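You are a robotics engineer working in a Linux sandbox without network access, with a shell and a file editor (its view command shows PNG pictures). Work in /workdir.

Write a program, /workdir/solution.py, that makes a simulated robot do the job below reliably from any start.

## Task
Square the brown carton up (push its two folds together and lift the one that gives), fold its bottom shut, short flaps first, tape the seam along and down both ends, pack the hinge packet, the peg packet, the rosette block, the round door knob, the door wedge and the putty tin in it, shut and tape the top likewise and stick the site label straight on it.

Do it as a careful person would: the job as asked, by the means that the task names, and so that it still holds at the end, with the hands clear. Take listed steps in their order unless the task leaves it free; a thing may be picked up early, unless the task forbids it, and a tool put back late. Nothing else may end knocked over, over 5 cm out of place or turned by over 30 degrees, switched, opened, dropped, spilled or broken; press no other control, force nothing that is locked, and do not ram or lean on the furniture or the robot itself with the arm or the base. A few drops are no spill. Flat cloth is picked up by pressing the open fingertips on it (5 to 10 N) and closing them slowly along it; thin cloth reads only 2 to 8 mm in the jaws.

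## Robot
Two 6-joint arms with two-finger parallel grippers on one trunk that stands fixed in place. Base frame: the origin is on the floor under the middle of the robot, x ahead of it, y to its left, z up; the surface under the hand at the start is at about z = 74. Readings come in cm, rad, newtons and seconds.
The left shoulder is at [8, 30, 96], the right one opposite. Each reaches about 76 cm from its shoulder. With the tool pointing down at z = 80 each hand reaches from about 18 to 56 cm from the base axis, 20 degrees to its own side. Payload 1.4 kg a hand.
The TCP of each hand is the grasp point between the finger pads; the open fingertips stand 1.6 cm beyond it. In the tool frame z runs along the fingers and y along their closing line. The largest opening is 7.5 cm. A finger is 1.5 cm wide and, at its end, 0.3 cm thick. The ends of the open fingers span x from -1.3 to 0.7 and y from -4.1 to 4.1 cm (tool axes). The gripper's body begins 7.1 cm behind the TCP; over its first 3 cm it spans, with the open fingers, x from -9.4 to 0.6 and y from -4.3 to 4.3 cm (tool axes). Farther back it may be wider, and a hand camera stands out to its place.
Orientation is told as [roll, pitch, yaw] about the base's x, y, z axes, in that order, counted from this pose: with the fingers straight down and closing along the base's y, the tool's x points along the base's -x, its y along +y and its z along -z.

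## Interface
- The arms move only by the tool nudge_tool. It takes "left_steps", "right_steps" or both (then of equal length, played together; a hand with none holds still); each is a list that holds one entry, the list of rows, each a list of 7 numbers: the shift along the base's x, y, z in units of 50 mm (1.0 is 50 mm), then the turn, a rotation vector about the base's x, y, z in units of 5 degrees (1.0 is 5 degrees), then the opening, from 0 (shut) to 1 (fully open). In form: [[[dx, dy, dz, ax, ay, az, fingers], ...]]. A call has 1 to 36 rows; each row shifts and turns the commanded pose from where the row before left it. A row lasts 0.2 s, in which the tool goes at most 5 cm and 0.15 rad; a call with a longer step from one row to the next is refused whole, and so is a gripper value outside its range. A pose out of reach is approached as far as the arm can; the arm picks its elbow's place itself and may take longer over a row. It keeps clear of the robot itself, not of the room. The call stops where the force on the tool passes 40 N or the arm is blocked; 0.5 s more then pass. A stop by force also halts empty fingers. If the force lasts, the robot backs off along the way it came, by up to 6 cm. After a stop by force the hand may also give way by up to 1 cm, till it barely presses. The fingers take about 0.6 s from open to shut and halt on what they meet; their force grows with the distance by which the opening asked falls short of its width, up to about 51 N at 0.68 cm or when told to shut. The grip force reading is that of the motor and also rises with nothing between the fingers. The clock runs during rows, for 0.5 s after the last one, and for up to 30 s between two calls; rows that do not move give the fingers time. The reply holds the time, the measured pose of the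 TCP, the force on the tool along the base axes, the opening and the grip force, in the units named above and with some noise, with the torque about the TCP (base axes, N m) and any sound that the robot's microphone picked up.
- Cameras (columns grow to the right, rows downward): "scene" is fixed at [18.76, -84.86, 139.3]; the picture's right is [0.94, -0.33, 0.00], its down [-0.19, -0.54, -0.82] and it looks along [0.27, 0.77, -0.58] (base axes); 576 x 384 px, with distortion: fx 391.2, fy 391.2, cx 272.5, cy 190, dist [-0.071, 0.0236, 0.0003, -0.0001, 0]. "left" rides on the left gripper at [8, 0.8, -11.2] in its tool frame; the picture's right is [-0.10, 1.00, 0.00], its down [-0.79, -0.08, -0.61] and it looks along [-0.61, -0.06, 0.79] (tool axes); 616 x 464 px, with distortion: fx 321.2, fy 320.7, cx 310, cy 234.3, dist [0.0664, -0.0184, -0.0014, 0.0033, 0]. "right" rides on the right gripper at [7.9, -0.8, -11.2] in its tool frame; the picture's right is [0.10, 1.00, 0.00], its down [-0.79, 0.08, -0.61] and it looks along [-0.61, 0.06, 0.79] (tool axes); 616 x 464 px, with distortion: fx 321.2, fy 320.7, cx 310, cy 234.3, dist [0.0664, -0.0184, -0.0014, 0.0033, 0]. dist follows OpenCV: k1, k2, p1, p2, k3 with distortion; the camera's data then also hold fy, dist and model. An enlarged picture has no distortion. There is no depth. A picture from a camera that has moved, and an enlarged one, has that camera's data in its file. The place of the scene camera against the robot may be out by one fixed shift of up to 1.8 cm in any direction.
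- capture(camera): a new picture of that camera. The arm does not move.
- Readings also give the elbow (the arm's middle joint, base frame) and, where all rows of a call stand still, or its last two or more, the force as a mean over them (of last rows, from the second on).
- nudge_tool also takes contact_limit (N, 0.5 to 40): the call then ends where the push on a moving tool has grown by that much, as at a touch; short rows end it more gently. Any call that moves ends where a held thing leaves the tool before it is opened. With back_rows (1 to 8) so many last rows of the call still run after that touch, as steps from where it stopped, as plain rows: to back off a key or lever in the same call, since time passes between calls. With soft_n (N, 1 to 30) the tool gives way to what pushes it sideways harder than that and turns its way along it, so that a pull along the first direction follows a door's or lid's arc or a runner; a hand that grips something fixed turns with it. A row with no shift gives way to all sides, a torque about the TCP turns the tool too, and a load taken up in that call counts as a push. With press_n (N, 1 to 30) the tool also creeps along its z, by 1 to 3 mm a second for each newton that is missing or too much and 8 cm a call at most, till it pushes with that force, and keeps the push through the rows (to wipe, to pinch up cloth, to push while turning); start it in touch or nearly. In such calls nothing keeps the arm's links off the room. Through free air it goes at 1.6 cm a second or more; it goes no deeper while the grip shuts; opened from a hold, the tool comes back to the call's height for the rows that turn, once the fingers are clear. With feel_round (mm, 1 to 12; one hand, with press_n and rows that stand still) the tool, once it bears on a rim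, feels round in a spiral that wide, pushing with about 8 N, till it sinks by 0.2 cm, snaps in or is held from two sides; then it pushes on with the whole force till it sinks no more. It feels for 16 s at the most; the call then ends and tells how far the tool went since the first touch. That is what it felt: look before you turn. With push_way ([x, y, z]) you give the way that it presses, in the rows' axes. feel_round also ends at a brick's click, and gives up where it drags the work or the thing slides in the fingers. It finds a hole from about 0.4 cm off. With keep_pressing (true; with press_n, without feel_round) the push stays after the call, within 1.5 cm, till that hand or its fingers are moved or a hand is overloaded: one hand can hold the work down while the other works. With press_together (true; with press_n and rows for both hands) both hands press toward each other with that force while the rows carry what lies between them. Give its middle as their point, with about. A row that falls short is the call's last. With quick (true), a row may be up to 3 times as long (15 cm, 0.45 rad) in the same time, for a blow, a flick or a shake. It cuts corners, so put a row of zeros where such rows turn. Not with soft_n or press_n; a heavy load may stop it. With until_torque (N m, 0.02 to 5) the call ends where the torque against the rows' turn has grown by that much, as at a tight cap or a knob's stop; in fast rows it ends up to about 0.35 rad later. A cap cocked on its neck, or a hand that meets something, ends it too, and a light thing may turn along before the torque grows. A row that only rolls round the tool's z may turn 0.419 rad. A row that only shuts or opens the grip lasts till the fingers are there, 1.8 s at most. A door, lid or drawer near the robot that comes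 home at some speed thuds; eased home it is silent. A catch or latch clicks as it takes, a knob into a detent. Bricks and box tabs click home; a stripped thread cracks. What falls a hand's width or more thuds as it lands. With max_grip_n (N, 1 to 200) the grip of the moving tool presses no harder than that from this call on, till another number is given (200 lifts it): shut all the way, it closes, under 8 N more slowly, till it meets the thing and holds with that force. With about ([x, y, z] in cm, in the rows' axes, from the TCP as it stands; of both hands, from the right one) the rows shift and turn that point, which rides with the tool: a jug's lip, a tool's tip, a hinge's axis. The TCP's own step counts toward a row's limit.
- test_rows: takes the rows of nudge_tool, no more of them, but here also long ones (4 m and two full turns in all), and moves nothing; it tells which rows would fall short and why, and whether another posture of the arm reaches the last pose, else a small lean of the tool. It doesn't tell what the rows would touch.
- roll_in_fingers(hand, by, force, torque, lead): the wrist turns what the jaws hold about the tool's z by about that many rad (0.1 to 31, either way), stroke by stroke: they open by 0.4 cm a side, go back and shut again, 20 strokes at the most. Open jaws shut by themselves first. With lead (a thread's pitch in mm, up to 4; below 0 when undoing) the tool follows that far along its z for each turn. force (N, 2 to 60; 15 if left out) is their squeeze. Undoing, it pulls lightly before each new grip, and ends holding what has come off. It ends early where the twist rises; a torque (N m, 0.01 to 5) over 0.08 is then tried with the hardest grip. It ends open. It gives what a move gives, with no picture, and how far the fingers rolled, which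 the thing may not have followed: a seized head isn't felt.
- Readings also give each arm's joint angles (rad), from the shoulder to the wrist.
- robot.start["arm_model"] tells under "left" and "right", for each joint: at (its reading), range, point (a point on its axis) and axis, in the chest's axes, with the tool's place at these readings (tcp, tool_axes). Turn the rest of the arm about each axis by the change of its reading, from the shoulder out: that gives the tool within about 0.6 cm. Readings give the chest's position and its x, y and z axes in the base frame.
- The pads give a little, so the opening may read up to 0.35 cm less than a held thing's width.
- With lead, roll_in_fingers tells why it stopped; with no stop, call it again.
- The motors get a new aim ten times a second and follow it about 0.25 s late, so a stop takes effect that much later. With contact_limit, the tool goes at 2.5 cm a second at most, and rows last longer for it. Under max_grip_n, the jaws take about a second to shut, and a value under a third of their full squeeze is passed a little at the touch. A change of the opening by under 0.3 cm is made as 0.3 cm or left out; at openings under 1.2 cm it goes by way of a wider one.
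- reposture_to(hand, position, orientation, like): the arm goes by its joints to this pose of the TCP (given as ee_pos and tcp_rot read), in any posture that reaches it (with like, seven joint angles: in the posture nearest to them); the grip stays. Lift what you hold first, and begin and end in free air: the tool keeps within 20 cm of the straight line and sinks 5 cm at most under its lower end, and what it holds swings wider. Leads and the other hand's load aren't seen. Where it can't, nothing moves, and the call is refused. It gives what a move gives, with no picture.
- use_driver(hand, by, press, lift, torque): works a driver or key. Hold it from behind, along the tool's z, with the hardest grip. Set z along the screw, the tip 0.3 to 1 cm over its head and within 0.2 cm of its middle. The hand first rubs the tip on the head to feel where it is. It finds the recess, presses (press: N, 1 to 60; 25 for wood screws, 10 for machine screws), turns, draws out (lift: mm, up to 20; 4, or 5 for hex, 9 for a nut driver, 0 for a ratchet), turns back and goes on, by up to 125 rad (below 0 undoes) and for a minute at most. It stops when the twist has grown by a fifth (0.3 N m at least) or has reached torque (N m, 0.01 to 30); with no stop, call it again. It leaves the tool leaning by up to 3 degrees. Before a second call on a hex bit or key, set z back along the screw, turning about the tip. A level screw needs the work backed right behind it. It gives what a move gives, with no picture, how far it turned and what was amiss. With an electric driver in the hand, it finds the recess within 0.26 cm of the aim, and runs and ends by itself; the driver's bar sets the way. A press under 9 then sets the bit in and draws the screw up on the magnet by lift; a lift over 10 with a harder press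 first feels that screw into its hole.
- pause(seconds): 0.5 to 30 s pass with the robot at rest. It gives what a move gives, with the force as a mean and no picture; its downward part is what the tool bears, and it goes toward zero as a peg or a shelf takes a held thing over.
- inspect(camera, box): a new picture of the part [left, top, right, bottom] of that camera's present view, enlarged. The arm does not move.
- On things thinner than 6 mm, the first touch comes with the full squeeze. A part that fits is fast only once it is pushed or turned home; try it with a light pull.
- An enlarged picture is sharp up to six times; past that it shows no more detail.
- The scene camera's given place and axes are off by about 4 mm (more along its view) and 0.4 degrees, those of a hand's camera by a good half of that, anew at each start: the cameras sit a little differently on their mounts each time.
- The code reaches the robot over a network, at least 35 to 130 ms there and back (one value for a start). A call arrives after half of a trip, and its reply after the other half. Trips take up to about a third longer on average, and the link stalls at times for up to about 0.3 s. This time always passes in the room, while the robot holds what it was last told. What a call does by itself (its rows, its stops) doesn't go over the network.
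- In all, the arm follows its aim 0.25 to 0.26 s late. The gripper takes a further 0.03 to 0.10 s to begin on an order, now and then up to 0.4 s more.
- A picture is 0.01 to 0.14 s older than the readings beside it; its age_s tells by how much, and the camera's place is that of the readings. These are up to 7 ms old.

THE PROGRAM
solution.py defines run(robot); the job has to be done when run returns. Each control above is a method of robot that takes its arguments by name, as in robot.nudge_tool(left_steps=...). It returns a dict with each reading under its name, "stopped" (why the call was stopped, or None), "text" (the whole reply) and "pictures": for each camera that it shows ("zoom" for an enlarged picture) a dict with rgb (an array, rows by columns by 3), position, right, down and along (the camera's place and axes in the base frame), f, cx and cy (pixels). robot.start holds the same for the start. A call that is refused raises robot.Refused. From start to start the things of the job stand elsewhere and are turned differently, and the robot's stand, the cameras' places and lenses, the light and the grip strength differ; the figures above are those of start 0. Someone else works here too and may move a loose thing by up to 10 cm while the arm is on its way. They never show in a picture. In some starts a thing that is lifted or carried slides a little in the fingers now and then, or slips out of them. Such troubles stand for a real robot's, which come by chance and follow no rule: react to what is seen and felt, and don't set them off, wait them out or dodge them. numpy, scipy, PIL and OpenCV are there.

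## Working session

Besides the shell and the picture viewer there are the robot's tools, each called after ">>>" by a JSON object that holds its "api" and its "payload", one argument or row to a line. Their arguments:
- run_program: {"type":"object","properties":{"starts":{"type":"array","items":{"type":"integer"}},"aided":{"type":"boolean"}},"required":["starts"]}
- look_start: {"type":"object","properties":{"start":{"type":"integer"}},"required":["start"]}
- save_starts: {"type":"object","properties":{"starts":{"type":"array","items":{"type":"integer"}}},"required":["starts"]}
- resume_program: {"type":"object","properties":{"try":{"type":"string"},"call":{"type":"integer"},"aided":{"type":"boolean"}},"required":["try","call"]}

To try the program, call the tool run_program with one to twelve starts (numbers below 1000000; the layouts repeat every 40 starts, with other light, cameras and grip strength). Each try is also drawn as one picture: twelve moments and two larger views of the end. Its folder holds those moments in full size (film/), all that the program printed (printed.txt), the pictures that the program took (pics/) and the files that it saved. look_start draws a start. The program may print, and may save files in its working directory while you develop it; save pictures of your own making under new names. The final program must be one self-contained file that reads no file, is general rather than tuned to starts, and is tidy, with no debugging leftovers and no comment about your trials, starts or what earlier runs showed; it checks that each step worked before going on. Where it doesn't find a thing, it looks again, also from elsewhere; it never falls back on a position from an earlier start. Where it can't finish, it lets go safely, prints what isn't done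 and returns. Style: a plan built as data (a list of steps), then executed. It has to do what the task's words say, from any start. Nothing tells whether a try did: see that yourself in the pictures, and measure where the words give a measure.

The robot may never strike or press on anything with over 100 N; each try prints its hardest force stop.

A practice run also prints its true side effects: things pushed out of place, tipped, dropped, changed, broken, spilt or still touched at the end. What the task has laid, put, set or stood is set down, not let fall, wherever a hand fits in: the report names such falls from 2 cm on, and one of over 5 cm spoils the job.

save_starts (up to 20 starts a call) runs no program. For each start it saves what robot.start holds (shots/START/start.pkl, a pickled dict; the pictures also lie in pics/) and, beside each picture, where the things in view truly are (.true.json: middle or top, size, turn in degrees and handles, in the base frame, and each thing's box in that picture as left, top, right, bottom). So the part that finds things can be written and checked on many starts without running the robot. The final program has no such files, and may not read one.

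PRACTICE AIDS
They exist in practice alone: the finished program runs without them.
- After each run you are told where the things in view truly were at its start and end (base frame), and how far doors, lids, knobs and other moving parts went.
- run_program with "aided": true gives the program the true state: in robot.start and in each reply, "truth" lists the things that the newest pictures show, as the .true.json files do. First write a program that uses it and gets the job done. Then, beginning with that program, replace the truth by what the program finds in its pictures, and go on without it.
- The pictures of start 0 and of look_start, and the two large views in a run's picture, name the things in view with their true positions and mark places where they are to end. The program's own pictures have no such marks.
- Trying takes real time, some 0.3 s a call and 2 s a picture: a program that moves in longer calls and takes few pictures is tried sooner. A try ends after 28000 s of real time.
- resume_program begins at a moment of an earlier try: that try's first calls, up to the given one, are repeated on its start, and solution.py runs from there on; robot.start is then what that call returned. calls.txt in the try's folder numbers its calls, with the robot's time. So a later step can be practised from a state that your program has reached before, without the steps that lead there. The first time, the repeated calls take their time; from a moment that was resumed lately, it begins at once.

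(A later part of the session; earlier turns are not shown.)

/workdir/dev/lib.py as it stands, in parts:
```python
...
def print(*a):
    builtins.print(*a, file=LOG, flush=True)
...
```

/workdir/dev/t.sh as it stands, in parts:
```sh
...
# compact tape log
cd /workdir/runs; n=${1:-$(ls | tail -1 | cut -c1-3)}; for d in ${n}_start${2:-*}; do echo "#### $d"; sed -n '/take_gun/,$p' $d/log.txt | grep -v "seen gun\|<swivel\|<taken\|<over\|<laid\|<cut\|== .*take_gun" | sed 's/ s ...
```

```bash
cd /workdir; cat src/i_label.py; cat src/z_plan.py
```

```text
# ---------------------------------------------------------------- the label

class Label:
    """The label, running from one end along a heading; it slopes down by an angle, and by its curl more at the far end."""

    def __init__(self, end, yaw, slope=0.0, curl=0.0):
        self.end, self.yaw, self.slope, self.curl = end, yaw, slope, curl
        angles = slope + curl * vec(0, 0.55, 0.85, 1)[:, None]
        self.spine = end + np.cumsum([NONE, *(2.85 * (cos(angles) * (turn(Z, yaw) @ X) - sin(angles) * Z))], 0)
        self.centre = self.spine[2]

    def varied(self, change):
        end = self.end + vec(*change[:2], 0) + change[4] / 10 * unit(self.spine[1] - self.end)
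        return Label(end, self.yaw + change[2], self.slope + change[3], self.curl)

    def shape(self):
        left, right = (self.spine + side * turn(Z, self.yaw) @ Y for side in (3.8, -3.8))
        rim = np.vstack([left, right[::-1]])
        return np.stack([left[:-1], left[1:], right[1:], right[:-1]], 1), np.stack([rim, np.roll(rim, -1, 0)], 1), np.array(['white'] * 4)


def label_grip(yaw, tilt, aside):
    """Tool axes for holding the end of a label that runs along a heading, with that end bent up by the tilt."""
    F = turn(Z, yaw) @ turn(Y, tilt)
    return frame(F @ vec(cos(aside), sin(aside), 0), F @ Z)


def lower_tip(p, R, opening):
    """The waypoint with the tip of the lower finger at p."""
    return tip(p + opening / 2 * R[:, 1], R), R, opening / 7.5


def held_label(tips, yaw, tilt):
    return Label(tips - 1.8 * turn(Z, yaw) @ turn(Y, tilt) @ X, yaw, tilt, 18)


def take_label(bot):
    """Slips a finger under the end of the label that stands out from the feeder, pinches it and peels the label off."""
    def stages(tilt, aside):
        ahead, R = feeder.axes[:, 0], label_grip(feeder.yaw, tilt, aside)
        end = level(feeder.centre - 6.7 * ahead, TABLE + 7.5)
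        below = (1.5 * sin(tilt) + depth * cos(tilt)) * Z
        offsets = -1.5 * ahead - below, 1.5 * cos(tilt) * ahead - below, 1.5 * ahead + 0.2 * Z
        return [lower_tip(end + offset, R, (2.1 + depth) / cos(tilt)) for offset in offsets]

    def merit(grip):
        return min(2.0, *(clearance(bot, 'right', (p, R), 7.5 * opening, blocks_of(bot, 'feeder')) for p, R, opening in stages(*grip)))

    bot.right.hold(None)
    feeder, depth = find(bot, 'feeder', hands=['right']), 1.4 if 'label grip' in bot.known else 0.8
    tilt, aside = max([(tilt, aside) for tilt in range(25, 70, 5) for aside in (0, 15)], key=merit)
    way, ahead = stages(tilt, aside), feeder.axes[:, 0]
    p, R, opening = way[-1]
    travel(bot, right=(way[0][0] + 4 * Z, R, way[0][2]))
    bot.known['target'] = 'feeder'
    bot.go('right', way[0], step=1.5, settle=2)
    spy_label(bot, 'before')
    bot.go('right', *way[1:], step=0.5, rest=1)
    spy_label(bot, 'under')
    bot.go('right', *[(p - 3.75 * opening * share * R[:, 1], R, opening * (1 - share)) for share in (0.25, 0.5, 0.75, 1)], rest=3)
    spy_label(bot, 'pinched')
    p = bot.right.aim[0]
    bot.go('right', (p + 3.6 * ahead + 7.7 * Z,), (p + 3.6 * ahead + 14 * Z,), step=0.8)
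    spy_label(bot, 'off')
    rim = held_label(p + 1.6 * R[:, 2], feeder.yaw, tilt).shape()[1][:, 0]
    bot.right.hold('label', balls((rim - p) @ R, 1.5))
    bot.known['label grip'] = aside


def sight_label(bot, expected, spread):
    """Fits the label and the carton to the same pictures, from the left end; returns both."""
    views, poses = [], [eyeing(expected.centre, expected.yaw - 180 + aside, slope, distance)
                        for aside in (0, 15, 30) for slope, distance in ((48, 32), (58, 30), (40, 36))]
    for pose in sorted(poses, key=lambda pose: -min(0.02, reach('left', [pose])))[:3]:
        travel(bot, left=(*pose, 1))
        views.append(bot.look('left'))
        label, merit = fit(expected, views, spread)
        box, shown = fit(bot.things['carton'], views, [1, 1, 3], [label])
        note('   label', merit, merit.parts, (label.end - expected.end).round(1), label.yaw - expected.yaw, label.slope - expected.slope, '| box', shown, shown.parts, box.place - bot.things['carton'].place, box.yaw - bot.things['carton'].yaw)
        if merit > 0:
            return label, box if shown > 0.07 else bot.things['carton']
    raise Trouble('the label is not where it should be')


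def over_label(label, distance, opening, up, push=0.0):
    """The waypoint with the left fingertips over a flat label, so far from its right end."""
    along = turn(Z, label.yaw) @ X
    R = end_on(along, 25)
    return tip(label.end + distance * along + up * Z, R), R, opening / 7.5, -push * Z


def dab(bot, label, distances, opening):
    """Presses the label down spot by spot: fingertips do not slide on it."""
    travel(bot, left=over_label(label, distances[0], opening, 3)[:3])
    bot.go('left', *[over_label(label, distance, opening, up, push) for distance in distances
                     for up, push in ((1.4, 0), (0, 0), (0, 10), (0, 10), (0, 0), (1.4, 0))], step=1.4)


def label_place(box):
    return Label(box.centre + (WALL + CARD) * Z - box.axes @ vec(3.9, 5.7, 0), box.yaw + 90)


def lay_label(bot):
    """Lays the label on the near half of the top, free end first. The left fingers hold it while the right ones
    draw off its glue."""
    require(bot.right.holds, 'the label is lost')
    goal = label_place(find(bot, 'carton', hands=['left']))
    R, label = label_grip(goal.yaw, 35, bot.known['label grip']), held_label(NONE, goal.yaw, 35)
    travel(bot, right=(tip(goal.spine[-1] - label.spine[-1] + 2.8 * Z, R), R, 0))
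    bot.go('right', bot.right.aim, settle=2)
    tips = bot.right.tips()
    label, box = sight_label(bot, held_label(tips, goal.yaw, 35), [1, 0.3, 5, 4, 10])
    spy_label(bot, 'hover')
    goal = label_place(box)
    F, along = turn(Z, goal.yaw - label.yaw), box.axes[:, 1]
    R, start = F @ R, goal.spine[-1] + F @ (tips - label.spine[-1])
    bot.go('right', (tip(start + 1.8 * Z, R), R), settle=2)
    spy_label(bot, 'over')
    foot = level(start, goal.end[2]) + (goal.spine[-1] - start) @ along * along
    angles = line(np.degrees(np.arcsin(unit(start - foot)[2])), 4, 6)
    way = [foot + norm(start - foot) * (sin(angle) * Z - cos(angle) * along) for angle in angles]
    bot.go('right', *[(tip(p, R),) for p in way], step=0.5, rest=1)
    spy_label(bot, 'laid')
    dab(bot, goal, (10.2, 8.5, 6.8, 5), 5.5)
    bot.go('left', over_label(goal, 5, 5.5, 0), over_label(goal, 5, 5.5, 0, 12), step=1)
    bot.right.hold(None)
    bot.known['label'] = goal
    bot.go('right', lower_tip(way[-1], R, 1.4), rest=3)
    bot.go('right', lower_tip(way[-1] - 5 * along, R, 1.4), step=0.5)
    spy_label(bot, 'drawn')
    bot.move([over_label(goal, 5, 5.5, 0), over_label(goal, 5, 5.5, 3)], [lower_tip(way[-1] - 9 * along + 6 * Z, R, 1.4)], step=1.5)


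def press_label(bot):
    """Presses the whole label down, then looks whether it lies flat and straight on the top."""
    label, _ = sight_label(bot, bot.known['label'], [1.5, 1.5, 5])
    dab(bot, label, (10.7, 3.5, 2.1, 0.7), 5.5)
    dab(bot, label, line(0.7, 10.7, 7), 1.8)
    spy_label(bot, 'done')
    label, box = sight_label(bot, label, [1, 1, 4])
    require(abs(wrap(label.yaw - box.yaw - 90)) < 6, 'the label is not straight', Doubt)
    require(box.block().distance(label.shape()[1][:, 0]).max() < 0.3, 'the label is not wholly on the carton', Doubt)


# ---------------------------------------------------------------- the plan

def always(bot):
    return True


def still_flat(bot):
    return bot.things['carton'].skew < -30 and lying(bot)


def lying(bot):
    return bot.things['carton'].pitch != 0


def closed_end_up(bot):
    return not lying(bot) and bot.things['carton'].lower[0] < 45


def short_flaps_up(bot):
    return min(bot.things['carton'].upper[:2]) < 70 or 'jammed' in bot.known


def long_flaps_up(bot):
    return min(bot.things['carton'].upper[2:]) < 80


def fewer_packed_than(count):
    return lambda bot: sum(name not in bot.things for name in ITEMS) < count


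def unheld(bot):
    return not norm(bot.left.push)


def label_on_feeder(bot):
    return 'label grip' not in bot.known or label_not_laid(bot) and refit(bot, 'feeder', watch(bot, 'feeder', ['right'], 0))


def label_not_laid(bot):
    return 'label' not in bot.known


def shut_and_tape(end, depth, hold):
    """The stages for one end of the carton; its short flaps are bent to `depth` degrees for `hold` seconds."""
    strip = [(long_flaps_up, fold_long_flaps), (unheld, set_straight), (unheld, hold_down), (always, fetch_gun, REVERSED),
             (always, lay_tape), (always, cut_tape), (always, lay_gun_by), (always, check_strip)]
    return [(f'fold the {end} shut and tape its seam', [(short_flaps_up, fold_short_flaps, depth, hold), *strip]),
            ('turn the carton round', [(always, swap_ends)]),
            (f'tape the {end} down its other end', strip)]


# Each stage is an aim and its steps; each step is a condition, an action and the action's arguments.
PLAN = [
    ('calibrate the arms and cameras', [(always, calibrate)]),
    ('find the things', [(always, take_stock)]),
    ('lay the tape gun ready', [(always, park_gun)]),
    ('clear the work place', [(always, clear_work_place)]),
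    ('square the carton up', [(still_flat, bring_carton), (still_flat, square_up), (lying, stand_up), (always, true_up)]),
    *shut_and_tape('bottom', 153, 3),
    ('turn the carton over', [(closed_end_up, lay_over), (lying, stand_up)]),
    *[(f'pack thing {count} of {len(ITEMS)}', [(fewer_packed_than(count), pack_one), (always, check_packed)])
      for count in range(1, len(ITEMS) + 1)],
    *shut_and_tape('top', 138, 30),
    ('put the tape gun back', [(always, make_room_for_gun), (always, return_gun)]),
    ('stick the label on', [(label_on_feeder, take_label), (label_not_laid, lay_label), (always, press_label)]),
]
ATTEMPTS = 4


def carry_out(bot, aim, steps):
    """Runs a stage; after trouble it puts things right and begins anew. Returns the trouble that remains, if any."""
    trouble = None
    for _ in range(ATTEMPTS):
        try:
            if trouble:
                print(f'Trying again to {aim}: {trouble}.')
                recover(bot)
            for condition, action, *arguments in steps:
                if condition(bot):
                    bot.known['carton before'] = bot.things.get('carton')
                    action(bot, *arguments)
            return None
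        except (Trouble, bot.robot.Refused) as error:
            trouble = error
    return trouble


def run(robot):
    bot, undone = Bot(robot), []
    for number, (aim, steps) in enumerate(PLAN):
        trouble = carry_out(bot, aim, steps)
        if trouble:
            undone.append(f'{aim} ({trouble})')
            if not isinstance(trouble, Doubt):
                undone += [later for later, _ in PLAN[number + 1:]]
                break
    try:
        let_go(bot)
    except (Trouble, robot.Refused) as trouble:
        undone.append(f'take the hands clear ({trouble})')
    print('Not done: ' + '; '.join(undone) + '.' if undone else 'The carton is packed, taped and labelled.')
```

```bash
cd /workdir; grep -n -i "label\|^== " runs/129_start241/log.txt | cut -c1-220 | tail -50; ls runs/129_start241/pics | tail -40
```

```text
186:== 29 check_packed t=758.2 call=352 cpu=0 mb=566
199:== 30 pack_one t=812.3 call=383 cpu=6 mb=566
201:== 31 check_packed t=818.3 call=385 cpu=0 mb=566
214:== 32 pack_one t=871.6 call=416 cpu=5 mb=566
216:== 33 check_packed t=876.5 call=418 cpu=0 mb=566
235:== 34 pack_one t=958.7 call=471 cpu=6 mb=566
237:== 35 check_packed t=963.9 call=473 cpu=0 mb=566
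250:== 36 pack_one t=1015.3 call=504 cpu=4 mb=566
252:== 37 check_packed t=1019.9 call=506 cpu=0 mb=566
271:== 38 pack_one t=1104.3 call=560 cpu=5 mb=566
273:== 39 check_packed t=1109.7 call=562 cpu=0 mb=566
276:== 40 fold_short_flaps t=1156.6 call=569 cpu=2 mb=566
286:== 41 fold_long_flaps t=1188.5 call=586 cpu=1 mb=566
291:== 44 fetch_gun t=1221.3 call=603 cpu=1 mb=566
311:== 45 lay_tape t=1261.5 call=619 cpu=0 mb=566
315:== 46 cut_tape t=1268.7 call=623 cpu=0 mb=566
318:== 47 lay_gun_by t=1281.5 call=629 cpu=0 mb=566
324:== 48 check_strip t=1293.8 call=632 cpu=2 mb=566
325:== 49 swap_ends t=1293.8 call=632 cpu=0 mb=566
330:== 51 set_straight t=1328.7 call=648 cpu=3 mb=566
331:== 52 hold_down t=1335.3 call=652 cpu=0 mb=566
336:== 53 fetch_gun t=1368.2 call=668 cpu=2 mb=566
356:== 54 lay_tape t=1408.7 call=684 cpu=0 mb=566
360:== 55 cut_tape t=1415.9 call=688 cpu=0 mb=566
363:== 56 lay_gun_by t=1428.6 call=694 cpu=0 mb=566
369:== 57 check_strip t=1440.9 call=697 cpu=2 mb=566
371:== 58 make_room_for_gun t=1446.1 call=701 cpu=2 mb=566
378:== 59 return_gun t=1486.7 call=723 cpu=2 mb=566
384:== 60 take_label t=1509.6 call=743 cpu=1 mb=566
386:   label 0.06 [ 0.34  0.71 31.07] [-7.2  3.9 -2.3] 29.51 -17.73 | box 0.08 [ 0.62  0.55 94.93] [-0.22 -0.1   0.  ] 0.32
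391:== 61 lay_label t=1560.2 call=779 cpu=2 mb=566
392:   label -0.09 [ 0.16  0.56 33.6 ] [-5.1  3.6  0. ] 6.79 0.0 | box 0.07 [ 0.56  0.52 66.42] [ 0.07 -0.58  0.  ] 0.39
393:   label -0.01 [ 0.23  0.61 64.67] [-8.4  3.9  0. ] -0.72 0.0 | box 0.07 [  0.56   0.51 131.2 ] [ 0.04 -0.11  0.  ] 0.32
394:   label -0.11 [ 0.14  0.57 96.42] [-8.2  1.4  0. ] 2.75 0.0 | box 0.06 [  0.45   0.52 237.1 ] [-0.01 -0.33  0.  ] -0.11
395:FAILED in 62 press_label t=1573 call=787 Trouble('the label is not where it should be')  | sight_label:2360 < press_label:2414
399:== -1 recover t=1589.4 call=795 cpu=2 mb=566
400:   label -0.02 [ 0.21  0.69 33.49] [-8.5  4.   0. ] 1.74 0.0 | box 0.06 [ 0.52  0.52 66.25] [-0.   -0.68  0.  ] 0.72
401:   label -0.05 [ 0.2   0.6  64.77] [-8.7  4.2  0. ] -0.64 0.0 | box 0.06 [  0.45   0.51 132.73] [ 0.19 -0.1   0.  ] 0.45
402:   label -0.04 [ 0.21  0.57 88.55] [-8.6  3.4  0. ] -0.91 0.0 | box 0.06 [  0.44   0.52 214.3 ] [0.05 0.12 0.  ] 1.32
403:FAILED in 62 press_label t=1605 call=805 Trouble('the label is not where it should be')  | sight_label:2360 < press_label:2414
407:== -1 recover t=1621.3 call=813 cpu=2 mb=566
408:   label 0.0 [ 0.23  0.68 33.47] [-8.5  4.   0. ] 1.62 0.0 | box 0.07 [ 0.54  0.52 65.97] [-0.02 -0.41  0.  ] 0.75
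410:   label 0.07 [ 0.33  0.82 32.22] [-3.3  0.2  0. ] -2.35 0.0 | box 0.09 [ 0.64  0.61 77.62] [0.08 0.46 0.  ] 0.94
411:FAILED in 62 press_label t=1668 call=830 Doubt('the label is not wholly on the carton')  | require:38 < press_label:2420
415:== -1 recover t=1683.9 call=838 cpu=2 mb=566
416:   label -0.1 [ 0.15  0.54 33.54] [-5.3  3.7  0. ] 5.58 0.0 | box 0.06 [ 0.52  0.52 64.93] [ 0.01 -0.55  0.  ] 0.67
417:   label -0.03 [ 0.21  0.59 64.73] [-8.7  4.2  0. ] -0.46 0.0 | box 0.06 [  0.44   0.51 135.08] [0.12 0.11 0.  ] 0.18
418:   label -0.1 [ 0.15  0.55 96.34] [-8.4  1.5  0. ] 2.53 0.0 | box 0.05 [  0.42   0.53 248.85] [ 0.09 -0.55  0.  ] 0.97
419:FAILED in 62 press_label t=1700 call=848 Trouble('the label is not where it should be')  | sight_label:2360 < press_label:2414
422:GAVE UP stick the label on Trouble('the label is not where it should be')
854_left.json
854_left.png
855_right.json
855_right.png
858_left.json
858_left.png
861_left.json
861_left.png
864_left.json
864_left.png
865_scene.json
865_scene.png
872_left.json
872_left.png
873_right.json
873_right.png
876_left.json
876_left.png
884_scene.json
884_scene.png
885_zoom.json
885_zoom.png
886_right.json
886_right.png
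889_left.json
889_left.png
890_scene.json
890_scene.png
897_left.json
897_left.png
898_right.json
898_right.png
901_left.json
901_left.png
904_left.json
904_left.png
907_left.json
907_left.png
908_scene.json
908_scene.png
```

```bash
cd /workdir; sed -n 378,392p runs/129_start241/log.txt | cut -c1-260; grep -n "def spy_label" -A22 dev/*.py | head -60; ls runs/129_start241/pics | grep png | tail -45 | tr '\n' ' '; ls runs/129_start241; sed -n 722,782p runs/129_start241/calls.txt | cut -c1-160
```

```text
== 59 return_gun t=1486.7 call=723 cpu=2 mb=566
   seen feeder [ 53.9 -47.9] -19 m=0.09[ 0.6   0.71 47.49] | err [ 0.1 -0.1] 1
   <before> t=1500 tips [ 47.4 -45.8  83.2] op 3.17 [ 52.9 -47.5  81.5] yaw -19.57 tilt 0 [81.4, 81.6] [7.6, 11.4, 0.0] 
   <under> t=1503 tips [ 50.2 -46.7  84.9] op 3.17 [ 52.9 -47.5  81.5] yaw -19.57 tilt 0 [81.4, 81.6] [7.6, 11.4, 0.0] 
   <pinched> t=1505 tips [ 49.1 -46.2  82.8] op 0.0 [ 52.9 -47.5  81.5] yaw -19.57 tilt 0 [81.4, 81.6] [7.6, 11.4, 0.0] 
   <off> t=1510 tips [ 52.2 -47.1  97.8] op 0.0 [ 52.9 -47.5  81.5] yaw -19.57 tilt 0 [81.4, 81.6] [7.6, 11.4, 0.0] 
== 60 take_label t=1509.6 call=743 cpu=1 mb=566
   seen xy=[46.  -4.5] yaw=2 skew=0 up=[90 90 90 90] m=0.07[ 0.47  0.66 70.94] | err [0.3 0.4] 0 sk -1 fl [-1  0  0  0] lo [90 90 90 90]
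   label 0.06 [ 0.34  0.71 31.07] [-7.2  3.9 -2.3] 29.51 -17.73 | box 0.08 [ 0.62  0.55 94.93] [-0.22 -0.1   0.  ] 0.32
   <hover> t=1528 tips [42.2 -5.3 94.8] op 0.0 [ 52.9 -47.5  81.5] yaw -19.57 tilt 0 [81.4, 81.6] [7.6, 11.4, 0.0] 
   <over> t=1532 tips [ 47.4 -14.6  93.2] op 0.0 [ 52.9 -47.5  81.5] yaw -19.57 tilt 0 [81.4, 81.6] [7.6, 11.4, 0.0] 
   <laid> t=1537 tips [ 47.8 -16.1  85.8] op 0.0 [ 52.9 -47.5  81.5] yaw -19.57 tilt 0 [81.4, 81.6] [7.6, 11.4, 0.0] 
   <drawn> t=1558 tips [ 48.2 -20.9  86.3] op 1.41 [ 52.9 -47.5  81.5] yaw -19.57 tilt 0 [81.4, 81.6] [7.6, 11.4, 0.0] 
== 61 lay_label t=1560.2 call=779 cpu=2 mb=566
   label -0.09 [ 0.16  0.56 33.6 ] [-5.1  3.6  0. ] 6.79 0.0 | box 0.07 [ 0.56  0.52 66.42] [ 0.07 -0.58  0.  ] 0.39
dev/truth.py:78:def spy_label(bot, tag, box=None):
dev/truth.py-79-    if DRY: return
dev/truth.py-80-    P = bot.robot
dev/truth.py-81-    if not P.truth: return
dev/truth.py-82-    p, R = bot.right.pose(); c = P.capture(camera='scene')['pictures']['scene']; d = p - vec(*c['position']); z = d @ vec(*c['along'])
dev/truth.py-83-    u, v = c['cx'] + c['f'] * (d @ vec(*c['right'])) / z, c['cy'] + c['f'] * (d @ vec(*c['down'])) / z; w = 14 * c['f'] / z
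dev/truth.py-84-    try: P.inspect(camera='scene', box=[int(max(0, u - w)), int(max(0, v - w * .7)), int(min(575, u + w)), int(min(383, v + w * .7))])
dev/truth.py-85-    except Exception as e: note(e)
dev/truth.py-86-    P.capture(camera='right'); t = P.truth.get('site label'); tf = bot.known.get('tf', NONE)
dev/truth.py-87-    note(f'   <{tag}> t={P.t:.0f} tips', bot.right.tips().round(1), 'op', bot.right.opening, *(((turn(Z, tf[2]) @ vec(*t['centre']) + vec(*tf[:2], 0)).round(1), 'yaw', t['yaw'] + 90 + tf[2], 'tilt', t['tilt'], t['foot_top_z'], t['size'], '' if 'site label' in P.fresh else 'STALE') if t else ()))
dev/truth.py-88-
dev/truth.py-89-def spy_nip(bot, tag):
dev/truth.py-90-    if DRY or not bot.robot.truth: return
dev/truth.py-91-    T = bot.robot.truth; tf = bot.known['tf']; M = lambda n: turn(Z, tf[2]) @ vec(*T['brown carton ' + n]['centre']) + vec(*tf[:2], 0)
dev/truth.py-92-    c = (M('left wall') + M('right wall')) / 2; z = unit(M('left bottom flap') + M('right bottom flap') - M('left top flap') - M('right top flap'))
dev/truth.py-93-    a = np.degrees(np.arctan2(z[0], z[2])); F = turn(Y, a)
dev/truth.py-94-    note(f'   <{tag}> angle {a:.0f}', *[(F.T @ (bot.arm[h].tips() - c)).round(1) for h in HANDS], 'P', bot.left.felt().round(1), bot.right.felt().round(1))
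dev/truth.py-95-def spy_view(v, thing): v.found, v.name = thing, 'inside'
796_right.png 798_scene.png 799_zoom.png 800_right.png 802_scene.png 803_zoom.png 804_right.png 807_left.png 814_left.png 815_scene.png 816_zoom.png 817_right.png 821_scene.png 822_zoom.png 823_right.png 825_scene.png 826_zoom.png 827_right.png 834_scene.png 835_zoom.png 836_right.png 840_left.png 843_left.png 846_left.png 847_scene.png 854_left.png 855_right.png 858_left.png 861_left.png 864_left.png 865_scene.png 872_left.png 873_right.png 876_left.png 884_scene.png 885_zoom.png 886_right.png 889_left.png 890_scene.png 897_left.png 898_right.png 901_left.png 904_left.png 907_left.png 908_scene.png calls.txt
film
film.png
index.pkl
lag.txt
log.txt
pics
printed.txt
solution.py
state.pkl
views.pkl
722 1484.1 s nudge_tool
723 1486.7 s pause
724 1486.8 s capture
725 1488.9 s nudge_tool
726 1491.5 s pause
727 1491.6 s capture
728 1496.3 s nudge_tool
729 1497.5 s nudge_tool
730 1498.5 s nudge_tool
731 1499.5 s nudge_tool
732 1499.6 s capture
733 1499.7 s inspect
734 1499.8 s capture
735 1502.6 s nudge_tool
736 1502.7 s capture
737 1502.8 s inspect
738 1502.8 s capture
739 1504.9 s nudge_tool
740 1504.9 s capture
741 1505.0 s inspect
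742 1505.1 s capture
743 1509.6 s nudge_tool
744 1509.7 s capture
745 1509.7 s inspect
746 1509.8 s capture
747 1510.7 s nudge_tool
748 1513.3 s pause
749 1513.4 s capture
750 1520.3 s nudge_tool
751 1521.1 s nudge_tool
752 1522.0 s nudge_tool
753 1523.1 s nudge_tool
754 1525.3 s nudge_tool
755 1527.9 s pause
756 1528.0 s capture
757 1528.6 s capture
758 1528.7 s inspect
759 1528.7 s capture
760 1530.3 s nudge_tool
761 1531.3 s nudge_tool
762 1532.3 s nudge_tool
763 1532.4 s capture
764 1532.5 s inspect
765 1532.6 s capture
766 1537.2 s nudge_tool
767 1537.3 s capture
768 1537.4 s inspect
769 1537.5 s capture
770 1540.2 s nudge_tool
771 1546.0 s nudge_tool
772 1551.8 s nudge_tool
773 1553.8 s nudge_tool
774 1555.3 s nudge_tool
775 1557.9 s nudge_tool
776 1558.0 s capture
777 1558.1 s inspect
778 1558.2 s capture
779 1560.2 s nudge_tool
780 1561.6 s nudge_tool
781 1564.2 s pause
782 1564.3 s capture
```

```bash
cd /workdir; cat dev/off.py | head -60; python3 - <<'E'
from PIL import Image
import glob
P='runs/129_start241/pics/'
fs=sorted(glob.glob(P+'*.png'))
print([f.split('/')[-1] for f in fs if 780<int(f.split('/')[-1][:3])<820])
names=['795_zoom','796_right','799_zoom','800_right','803_zoom','804_right','807_left','814_left','817_right']
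import os
names=[n for n in names if os.path.exists(P+n+'.png')]
W=Image.new('RGB',(616*3,464*3))
for i,n in enumerate(names):
    im=Image.open(P+n+'.png').convert('RGB').resize((616,464)); W.paste(im,((i%3)*616,(i//3)*464))
W.save('tmp/m.png'); print(names)
E
```

```text
"""offline: from off import *  -> all of src + views(run)"""
import sys,glob,pickle,os,json,time,numpy as np
np.set_printoptions(precision=2,suppress=True,linewidth=170,legacy='1.25')
exec(''.join(open(f).read() for f in sorted(glob.glob('/workdir/src/*.py'))))
def note(*a): print(*a)
import types
SOL = sys.modules['sol'] = types.ModuleType('sol')
Thing.tilt = np.zeros(2)
for _c in (Thing, Carton, Label): _c.__module__ = 'sol'; setattr(SOL, _c.__name__, _c)
def views(run,pick=lambda v:True):
    d=f'/workdir/runs/{run}'; D=pickle.load(open(d+'/views.pkl','rb'))
    if not os.path.exists(d+'/sums.pkl'): pickle.dump({int(cv2.imread(f).sum()):f for f in glob.glob(d+'/pics/*.png')},open(d+'/sums.pkl','wb'))
    S=pickle.load(open(d+'/sums.pkl','rb')); out=[]
    for w in D['views']:
        v=View.__new__(View); v.__dict__.update(w)
        if not pick(v) or v.sum not in S: continue
        v.file=S[v.sum]; v.rgb=cv2.imread(v.file)[...,::-1].copy(); v.free=np.full(v.rgb.shape[:2],255,np.uint8)
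        v.maps={}
        if v.camera in HANDS: cv2.fillPoly(v.free,[FINGER_OUTLINE],0)
        if hasattr(v,'table'): v.hide_arms()
        out.append(v)
    return out,D
def mont(ims,cols,width,f='/workdir/tmp/m.png'):
    ims=[cv2.resize(i if i.ndim==3 else cv2.cvtColor(i,cv2.COLOR_GRAY2RGB),(width,int(width*ims[0].shape[0]/ims[0].shape[1])),interpolation=cv2.INTER_AREA) for i in ims]; ims+=[ims[0]*0]*(-len(ims)%cols)
    cv2.imwrite(f,np.vstack([np.hstack(ims[i:i+cols]) for i in range(0,len(ims),cols)])[...,::-1])
def recal(run):
    """survey views of a run, calibrated afresh (cached)"""
    V,D=views(run); f=f'/workdir/runs/{run}/cal.pkl'; V=V[:22]
    if not os.path.exists(f):
        for v in V: v.eye,v.axes=v.given
        found,_=adjust(V[1:]); V[0].correct(None,found['scene'][1]); pickle.dump((found,[(v.eye,v.axes) for v in V]),open(f,'wb'))
    found,P=pickle.load(open(f,'rb'))
    for v,p in zip(V,P): v.eye,v.axes=p; v.arms={h:(q+found[h][0],o) for h,(q,o) in v.arms.items()}
    return V,D
def poly(im,v,P,col=(0,255,0),k=1,closed=True):
    P=np.array(P); Q=np.vstack([np.linspace(a,b,12) for a,b in zip(P,np.roll(P,-1,0))][:None if closed else -1]); px=v.project(Q)*k+(k-1)/2
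    for a,b in zip(px,px[1:]):
        if np.isfinite(a+b).all() and abs(a).max()<1e4: cv2.line(im,tuple((a*16).astype(int)),tuple((b*16).astype(int)),col,1,cv2.LINE_AA,4)
def drawblock(im,v,t,col=(0,255,0),k=1):
    C=lambda z:[t.centre+t.axes@(t.size/2*vec(a,b,z)) for a,b in((1,1),(1,-1),(-1,-1),(-1,1))]
    poly(im,v,C(1),col,k); poly(im,v,C(-1),col,k)
    for a,b in zip(C(1),C(-1)): poly(im,v,[a,b],col,k,False)
def snap(run,name,nth=0):
    S=[s for s in pickle.load(open(f'/workdir/runs/{run}/state.pkl','rb')).values() if s['name']==name][nth]
    b=Bot.__new__(Bot); b.arm={h:Arm.__new__(Arm) for h in HANDS}
    for h in HANDS: b.arm[h].__dict__.update(S['arms'][h])
    b.left,b.right=b.arm['left'],b.arm['right']; b.things,b.known=S['things'],S['known']; return b

def draw(v,things,col=(0,255,0),im=None):
    im=(v.rgb*np.where(v.free>0,1,.6)[...,None]).astype(np.uint8) if im is None else im
    for t in things:
        pr=Probe(t); w,_,o=pr.weights(t,v,[]); P=v.project(pr.points(t)[:len(w)])
        for p,oo in zip(P[w>0],o[w>0]): cv2.circle(im,tuple((p*16).astype(int)),16,col if oo else (255,0,255),-1,cv2.LINE_AA,4)
    return im
['782_right.png', '785_right.png', '790_scene.png', '791_zoom.png', '792_right.png', '794_scene.png', '795_zoom.png', '796_right.png', '798_scene.png', '799_zoom.png', '800_right.png', '802_scene.png', '803_zoom.png', '804_right.png', '807_left.png', '814_left.png', '815_scene.png', '816_zoom.png', '817_right.png']
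['795_zoom', '796_right', '799_zoom', '800_right', '803_zoom', '804_right', '807_left', '814_left', '817_right']
```

View /workdir/tmp/m.png

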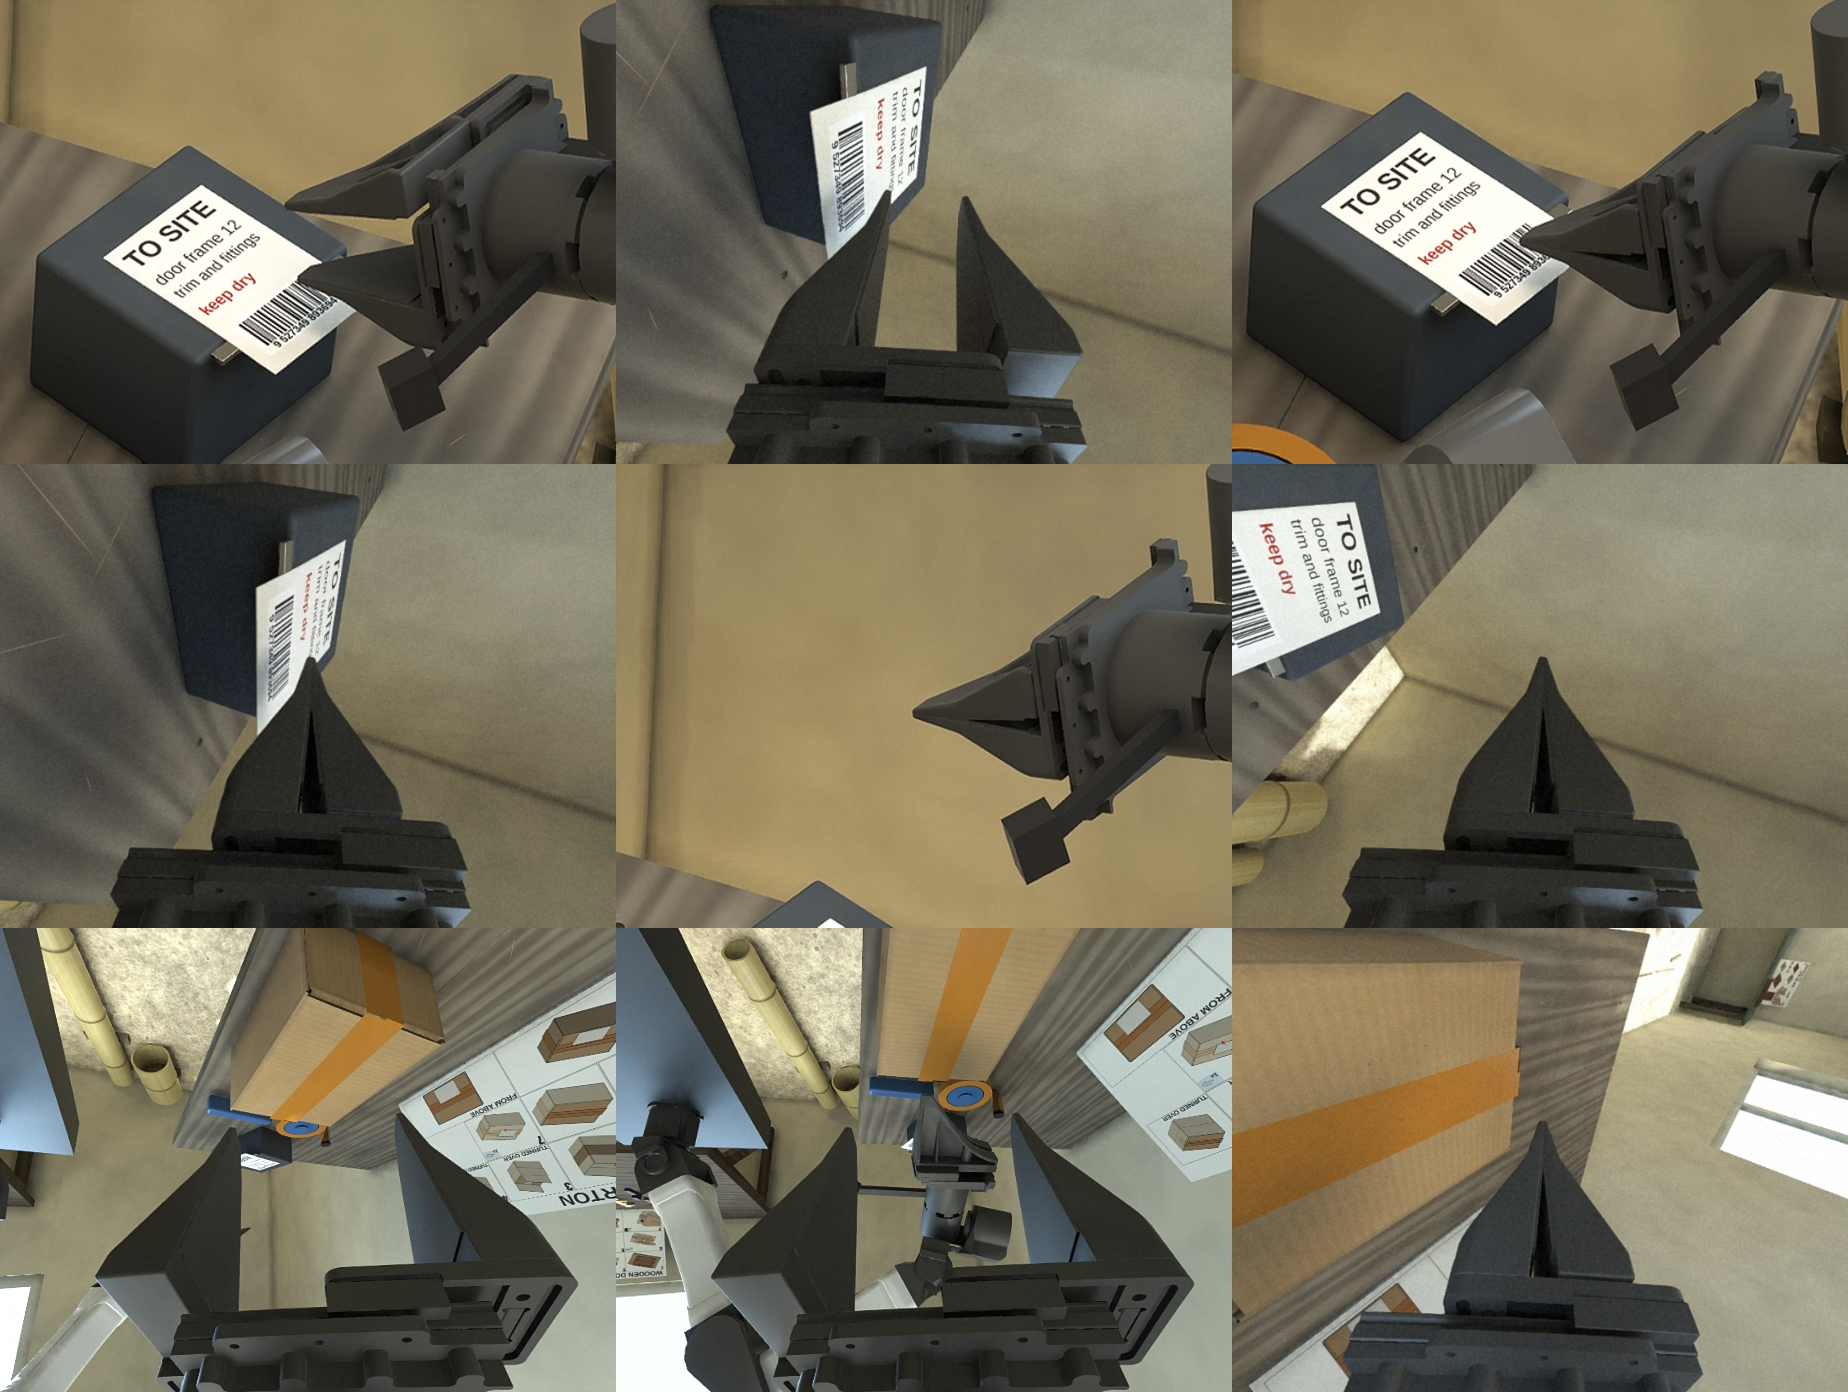

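```bash
cd /workdir; for f in runs/12[0-9]_start*/log.txt runs/11[5-9]_start*/log.txt; do if grep -q "<before>" $f; then echo "$f"; grep -h "<before>\|<under>\|<pinched>" $f | head -3 | cut -c1-100 | sed 's/t=[0-9]* //' | tr '\n' ' ' | sed 's/  */ /g' | cut -c1-330; echo; fi; done | head -60
```

```text
runs/123_start169/log.txt
 <before> tips [ 55.1 -31.7 81.4] op 3.23 [ 61.6 -32. 81.5] yaw -6.98 tilt 0 [81.4, 81.6 <under> tips [ 58.3 -31.9 83.1] op 3.23 [ 61.6 -32. 81.9] yaw -6.98 tilt 0 [81.5, 82.3] <pinched> tips [ 57.9 -32. 82.1] op 0.03 [ 61.7 -32. 82.3] yaw -6.98 tilt 0 [81.5, 83. 

runs/123_start170/log.txt
 <before> tips [ 46.1 -43. 82. ] op 3.18 [ 52.2 -42.2 81.5] yaw -2.0 tilt 0 [81.4, 81.6] <under> tips [ 49.1 -42.8 83.4] op 3.18 [ 52.3 -42.2 82.2] yaw -2.0 tilt 0 [81.5, 82.8] <pinched> tips [ 48.4 -42.7 82.2] op 0.04 [ 52.3 -42.2 82.3] yaw -1.0 tilt 0 [81.5, 83.1 

runs/123_start172/log.txt
 <before> tips [ 39.8 -49. 81.9] op 3.22 [ 45.7 -49.2 81.5] yaw -6.41 tilt 0 [81.4, 81.6 <under> tips [ 42.6 -49.4 83.7] op 3.22 [ 45.8 -49.2 82.3] yaw -6.41 tilt 0 [81.5, 83.2] <pinched> tips [ 41.7 -49. 82. ] op 0.0 [ 45.8 -49.2 82.3] yaw -6.41 tilt 0 [81.5, 83.0 

runs/123_start173/log.txt
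 <before> tips [ 38.7 -51.2 82.3] op 3.22 [ 44.2 -52.7 81.5] yaw -20.7 tilt 0 [81.4, 81.6 <under> tips [ 41.2 -52.1 83.7] op 3.22 [ 44.3 -52.7 82.2] yaw -20.7 tilt 0 [81.5, 83.0] <pinched> tips [ 40.5 -51.7 82.2] op 0.04 [ 44.3 -52.7 82.3] yaw -20.7 tilt 0 [81.5, 83. 

runs/123_start174/log.txt
 <before> tips [ 22.9 -48.6 81.3] op 3.77 [ 29. -48.4 81.5] yaw 5.17 tilt 0 [81.4, 81.6] <under> tips [ 26. -48.6 83.1] op 3.77 [ 29.1 -48.4 82.1] yaw 5.17 tilt 0 [81.5, 82.7] <pinched> tips [ 25.5 -48.8 82.4] op 0.03 [ 29.3 -48.3 82.7] yaw 5.17 tilt 0 [81.5, 83.8 

runs/123_start180/log.txt
 <before> tips [ 29.3 -40.3 81.4] op 3.78 [ 34.7 -37.9 81.5] yaw 21.44 tilt 0 [81.4, 81.6 <under> tips [ 32.2 -39.3 83.2] op 3.78 [ 34.8 -37.8 82.2] yaw 21.44 tilt 0 [81.5, 82.9] <pinched> tips [ 31.6 -39.5 82.4] op 0.03 [ 35. -37.7 82.7] yaw 21.44 tilt 0 [81.5, 83. 

runs/123_start184/log.txt
 <before> tips [ 32. -32.6 82.2] op 4.08 [ 36.6 -32.6 81.5] yaw -8.97 tilt 0 [81.4, 81.6 <under> tips [ 34.9 -32.9 84. ] op 4.08 [ 36.9 -32.7 82.7] yaw -8.97 tilt 0 [81.5, 83.9] <pinched> tips [ 33.5 -32.5 82.5] op 0.03 [ 37. -32.7 82.8] yaw -8.97 tilt 0 [81.5, 84. 

runs/123_start186/log.txt
 <before> tips [ 28.6 -36. 80.8] op 4.47 [ 34.6 -37.2 81.5] yaw -8.73 tilt 0 [81.4, 81.6 <under> tips [ 32.1 -36.8 83.4] op 4.47 [ 34.7 -37.2 82.4] yaw -8.73 tilt 0 [81.5, 83.3] <pinched> tips [ 31.2 -36.6 82.7] op 0.03 [ 35.1 -37.2 82.9] yaw -7.73 tilt 0 [81.5, 84. 

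runs/129_start241/log.txt
 <before> tips [ 47.4 -45.8 83.2] op 3.17 [ 52.9 -47.5 81.5] yaw -19.57 tilt 0 [81.4, 81. <under> tips [ 50.2 -46.7 84.9] op 3.17 [ 52.9 -47.5 81.5] yaw -19.57 tilt 0 [81.4, 81.6 <pinched> tips [ 49.1 -46.2 82.8] op 0.0 [ 52.9 -47.5 81.5] yaw -19.57 tilt 0 [81.4, 81. 

runs/129_start245/log.txt
 <before> tips [ 33.8 -32.2 81.4] op 3.59 [ 39.9 -32.3 81.5] yaw -4.9 tilt 0 [81.4, 81.6] <under> tips [ 37.5 -32.8 83.7] op 3.59 [ 40.2 -32.3 82.5] yaw -4.9 tilt 0 [81.5, 83.4] <pinched> tips [ 36.3 -32.4 82.4] op 0.02 [ 40.2 -32.3 82.5] yaw -2.9 tilt 1 [81.5, 83.6 

runs/129_start248/log.txt
 <before> tips [ 39.4 -50.3 81.7] op 3.22 [ 45.9 -49.3 81.5] yaw 6.96 tilt 0 [81.4, 81.6] <under> tips [ 42.6 -50.2 83.4] op 3.22 [ 45.9 -49.2 82.1] yaw 6.96 tilt 0 [81.5, 82.8] <pinched> tips [ 41.9 -50.3 82. ] op 0.03 [ 46. -49.2 82.3] yaw 6.96 tilt 1 [81.5, 83.1 

runs/129_start250/log.txt
 <before> tips [ 46.4 -42.9 82.1] op 3.22 [ 51.5 -42.4 81.5] yaw -2.63 tilt 0 [81.4, 81.6 <under> tips [ 49.3 -42.8 83.6] op 3.22 [ 51.6 -42.4 82.2] yaw -2.63 tilt 0 [81.5, 83.0] <pinched> tips [ 48.5 -42.6 82.3] op 0.03 [ 51.6 -42.4 82.3] yaw -1.63 tilt 0 [81.5, 83. 

runs/129_start252/log.txt
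 <before> tips [ 40. -49.1 82. ] op 3.24 [ 45.9 -49.2 81.5] yaw -6.45 tilt 0 [81.4, 81.6 <under> tips [ 42.8 -49.5 83.5] op 3.24 [ 46. -49.2 82.3] yaw -6.45 tilt 0 [81.5, 83.1] <pinched> tips [ 41.9 -49.1 82. ] op 0.01 [ 46. -49.2 82.3] yaw -6.45 tilt 0 [81.5, 83. 

runs/129_start254/log.txt
 <before> tips [ 23. -48.8 81.3] op 3.78 [ 28.9 -48.5 81.5] yaw 5.17 tilt 0 [81.4, 81.6] <under> tips [ 26.3 -48.7 83.3] op 3.78 [ 29. -48.4 82.3] yaw 5.17 tilt 0 [81.5, 83.0] <pinched> tips [ 25.5 -48.9 82.4] op 0.04 [ 29.2 -48.4 82.7] yaw 5.17 tilt 0 [81.5, 83.8 

runs/129_start265/log.txt
 <before> tips [ 30.7 -51. 82.3] op 3.32 [ 36.2 -51.7 81.5] yaw -17.52 tilt 0 [81.4, 81. <under> tips [ 33.5 -51.7 83.9] op 3.32 [ 36.5 -51.8 82.6] yaw -17.52 tilt 0 [81.5, 83.7 <pinched> tips [ 32.6 -50.9 82.2] op 0.02 [ 36.4 -51.7 82.5] yaw -16.52 tilt 1 [81.5, 83 

runs/116_start44/log.txt
 <before> tips [ 37. -44.7 82.1] op 3.19 [ 43.4 -43.8 81.5] yaw 2.52 tilt 0 [81.4, 81.6] <under> tips [ 39.8 -44.4 83.5] op 3.19 [ 43.6 -43.8 82.4] yaw 2.52 tilt 0 [81.5, 83.2] <pinched> tips [ 39. -44.2 81.9] op 0.01 [ 43.6 -43.8 82.3] yaw 3.52 tilt 0 [81.5, 83.1 

runs/116_start45/log.txt
 <before> tips [ 33.7 -31.9 81.4] op 3.58 [ 40. -32.3 81.5] yaw -4.75 tilt 0 [81.4, 81.6 <under> tips [ 37.7 -32.8 84.3] op 3.58 [ 40.6 -32.3 82.9] yaw -4.75 tilt 0 [81.5, 84.4] <pinched> tips [ 36.2 -32.3 82.5] op 0.03 [ 40.3 -32.2 82.6] yaw -3.75 tilt 1 [81.5, 83. 

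runs/116_start57/log.txt
 <before> tips [ 28.6 -46. 81.7] op 6.89 [ 31.5 -47.6 81.5] yaw -33.05 tilt 0 [81.4, 81. <under> tips [ 30.8 -47.4 83.4] op 6.89 [ 31.8 -47.7 82.6] yaw -33.05 tilt 0 [81.5, 83.7 <pinched> tips [ 29.6 -46.7 83. ] op 0.03 [ 32.2 -48.1 83.3] yaw -33.05 tilt 4 [81.5, 85 

runs/116_start61/log.txt
 <before> tips [ 31.3 -52.9 81.3] op 3.33 [ 38. -53.2 81.5] yaw -0.64 tilt 0 [81.4, 81.6 <under> tips [ 34.5 -53.3 83.5] op 3.33 [ 38.1 -53.2 82.2] yaw -0.64 tilt 0 [81.5, 82.9] <pinched> tips [ 33.9 -53. 82.3] op 0.02 [ 38.2 -53.3 82.4] yaw -0.64 tilt 0 [81.5, 83. 

runs/116_start62/log.txt
 <before> tips [ 43.9 -57.9 81.5] op 3.25 [ 50.3 -55.9 81.5] yaw 14.91 tilt 0 [81.4, 81.6 <under> tips [ 47. -57.2 83.1] op 3.25 [ 50.3 -55.9 81.9] yaw 14.91 tilt 0 [81.5, 82.3] <pinched> tips [ 46.4 -57.5 82.2] op 0.02 [ 50.4 -55.8 82.3] yaw 15.91 tilt 1 [81.5, 83. 
```

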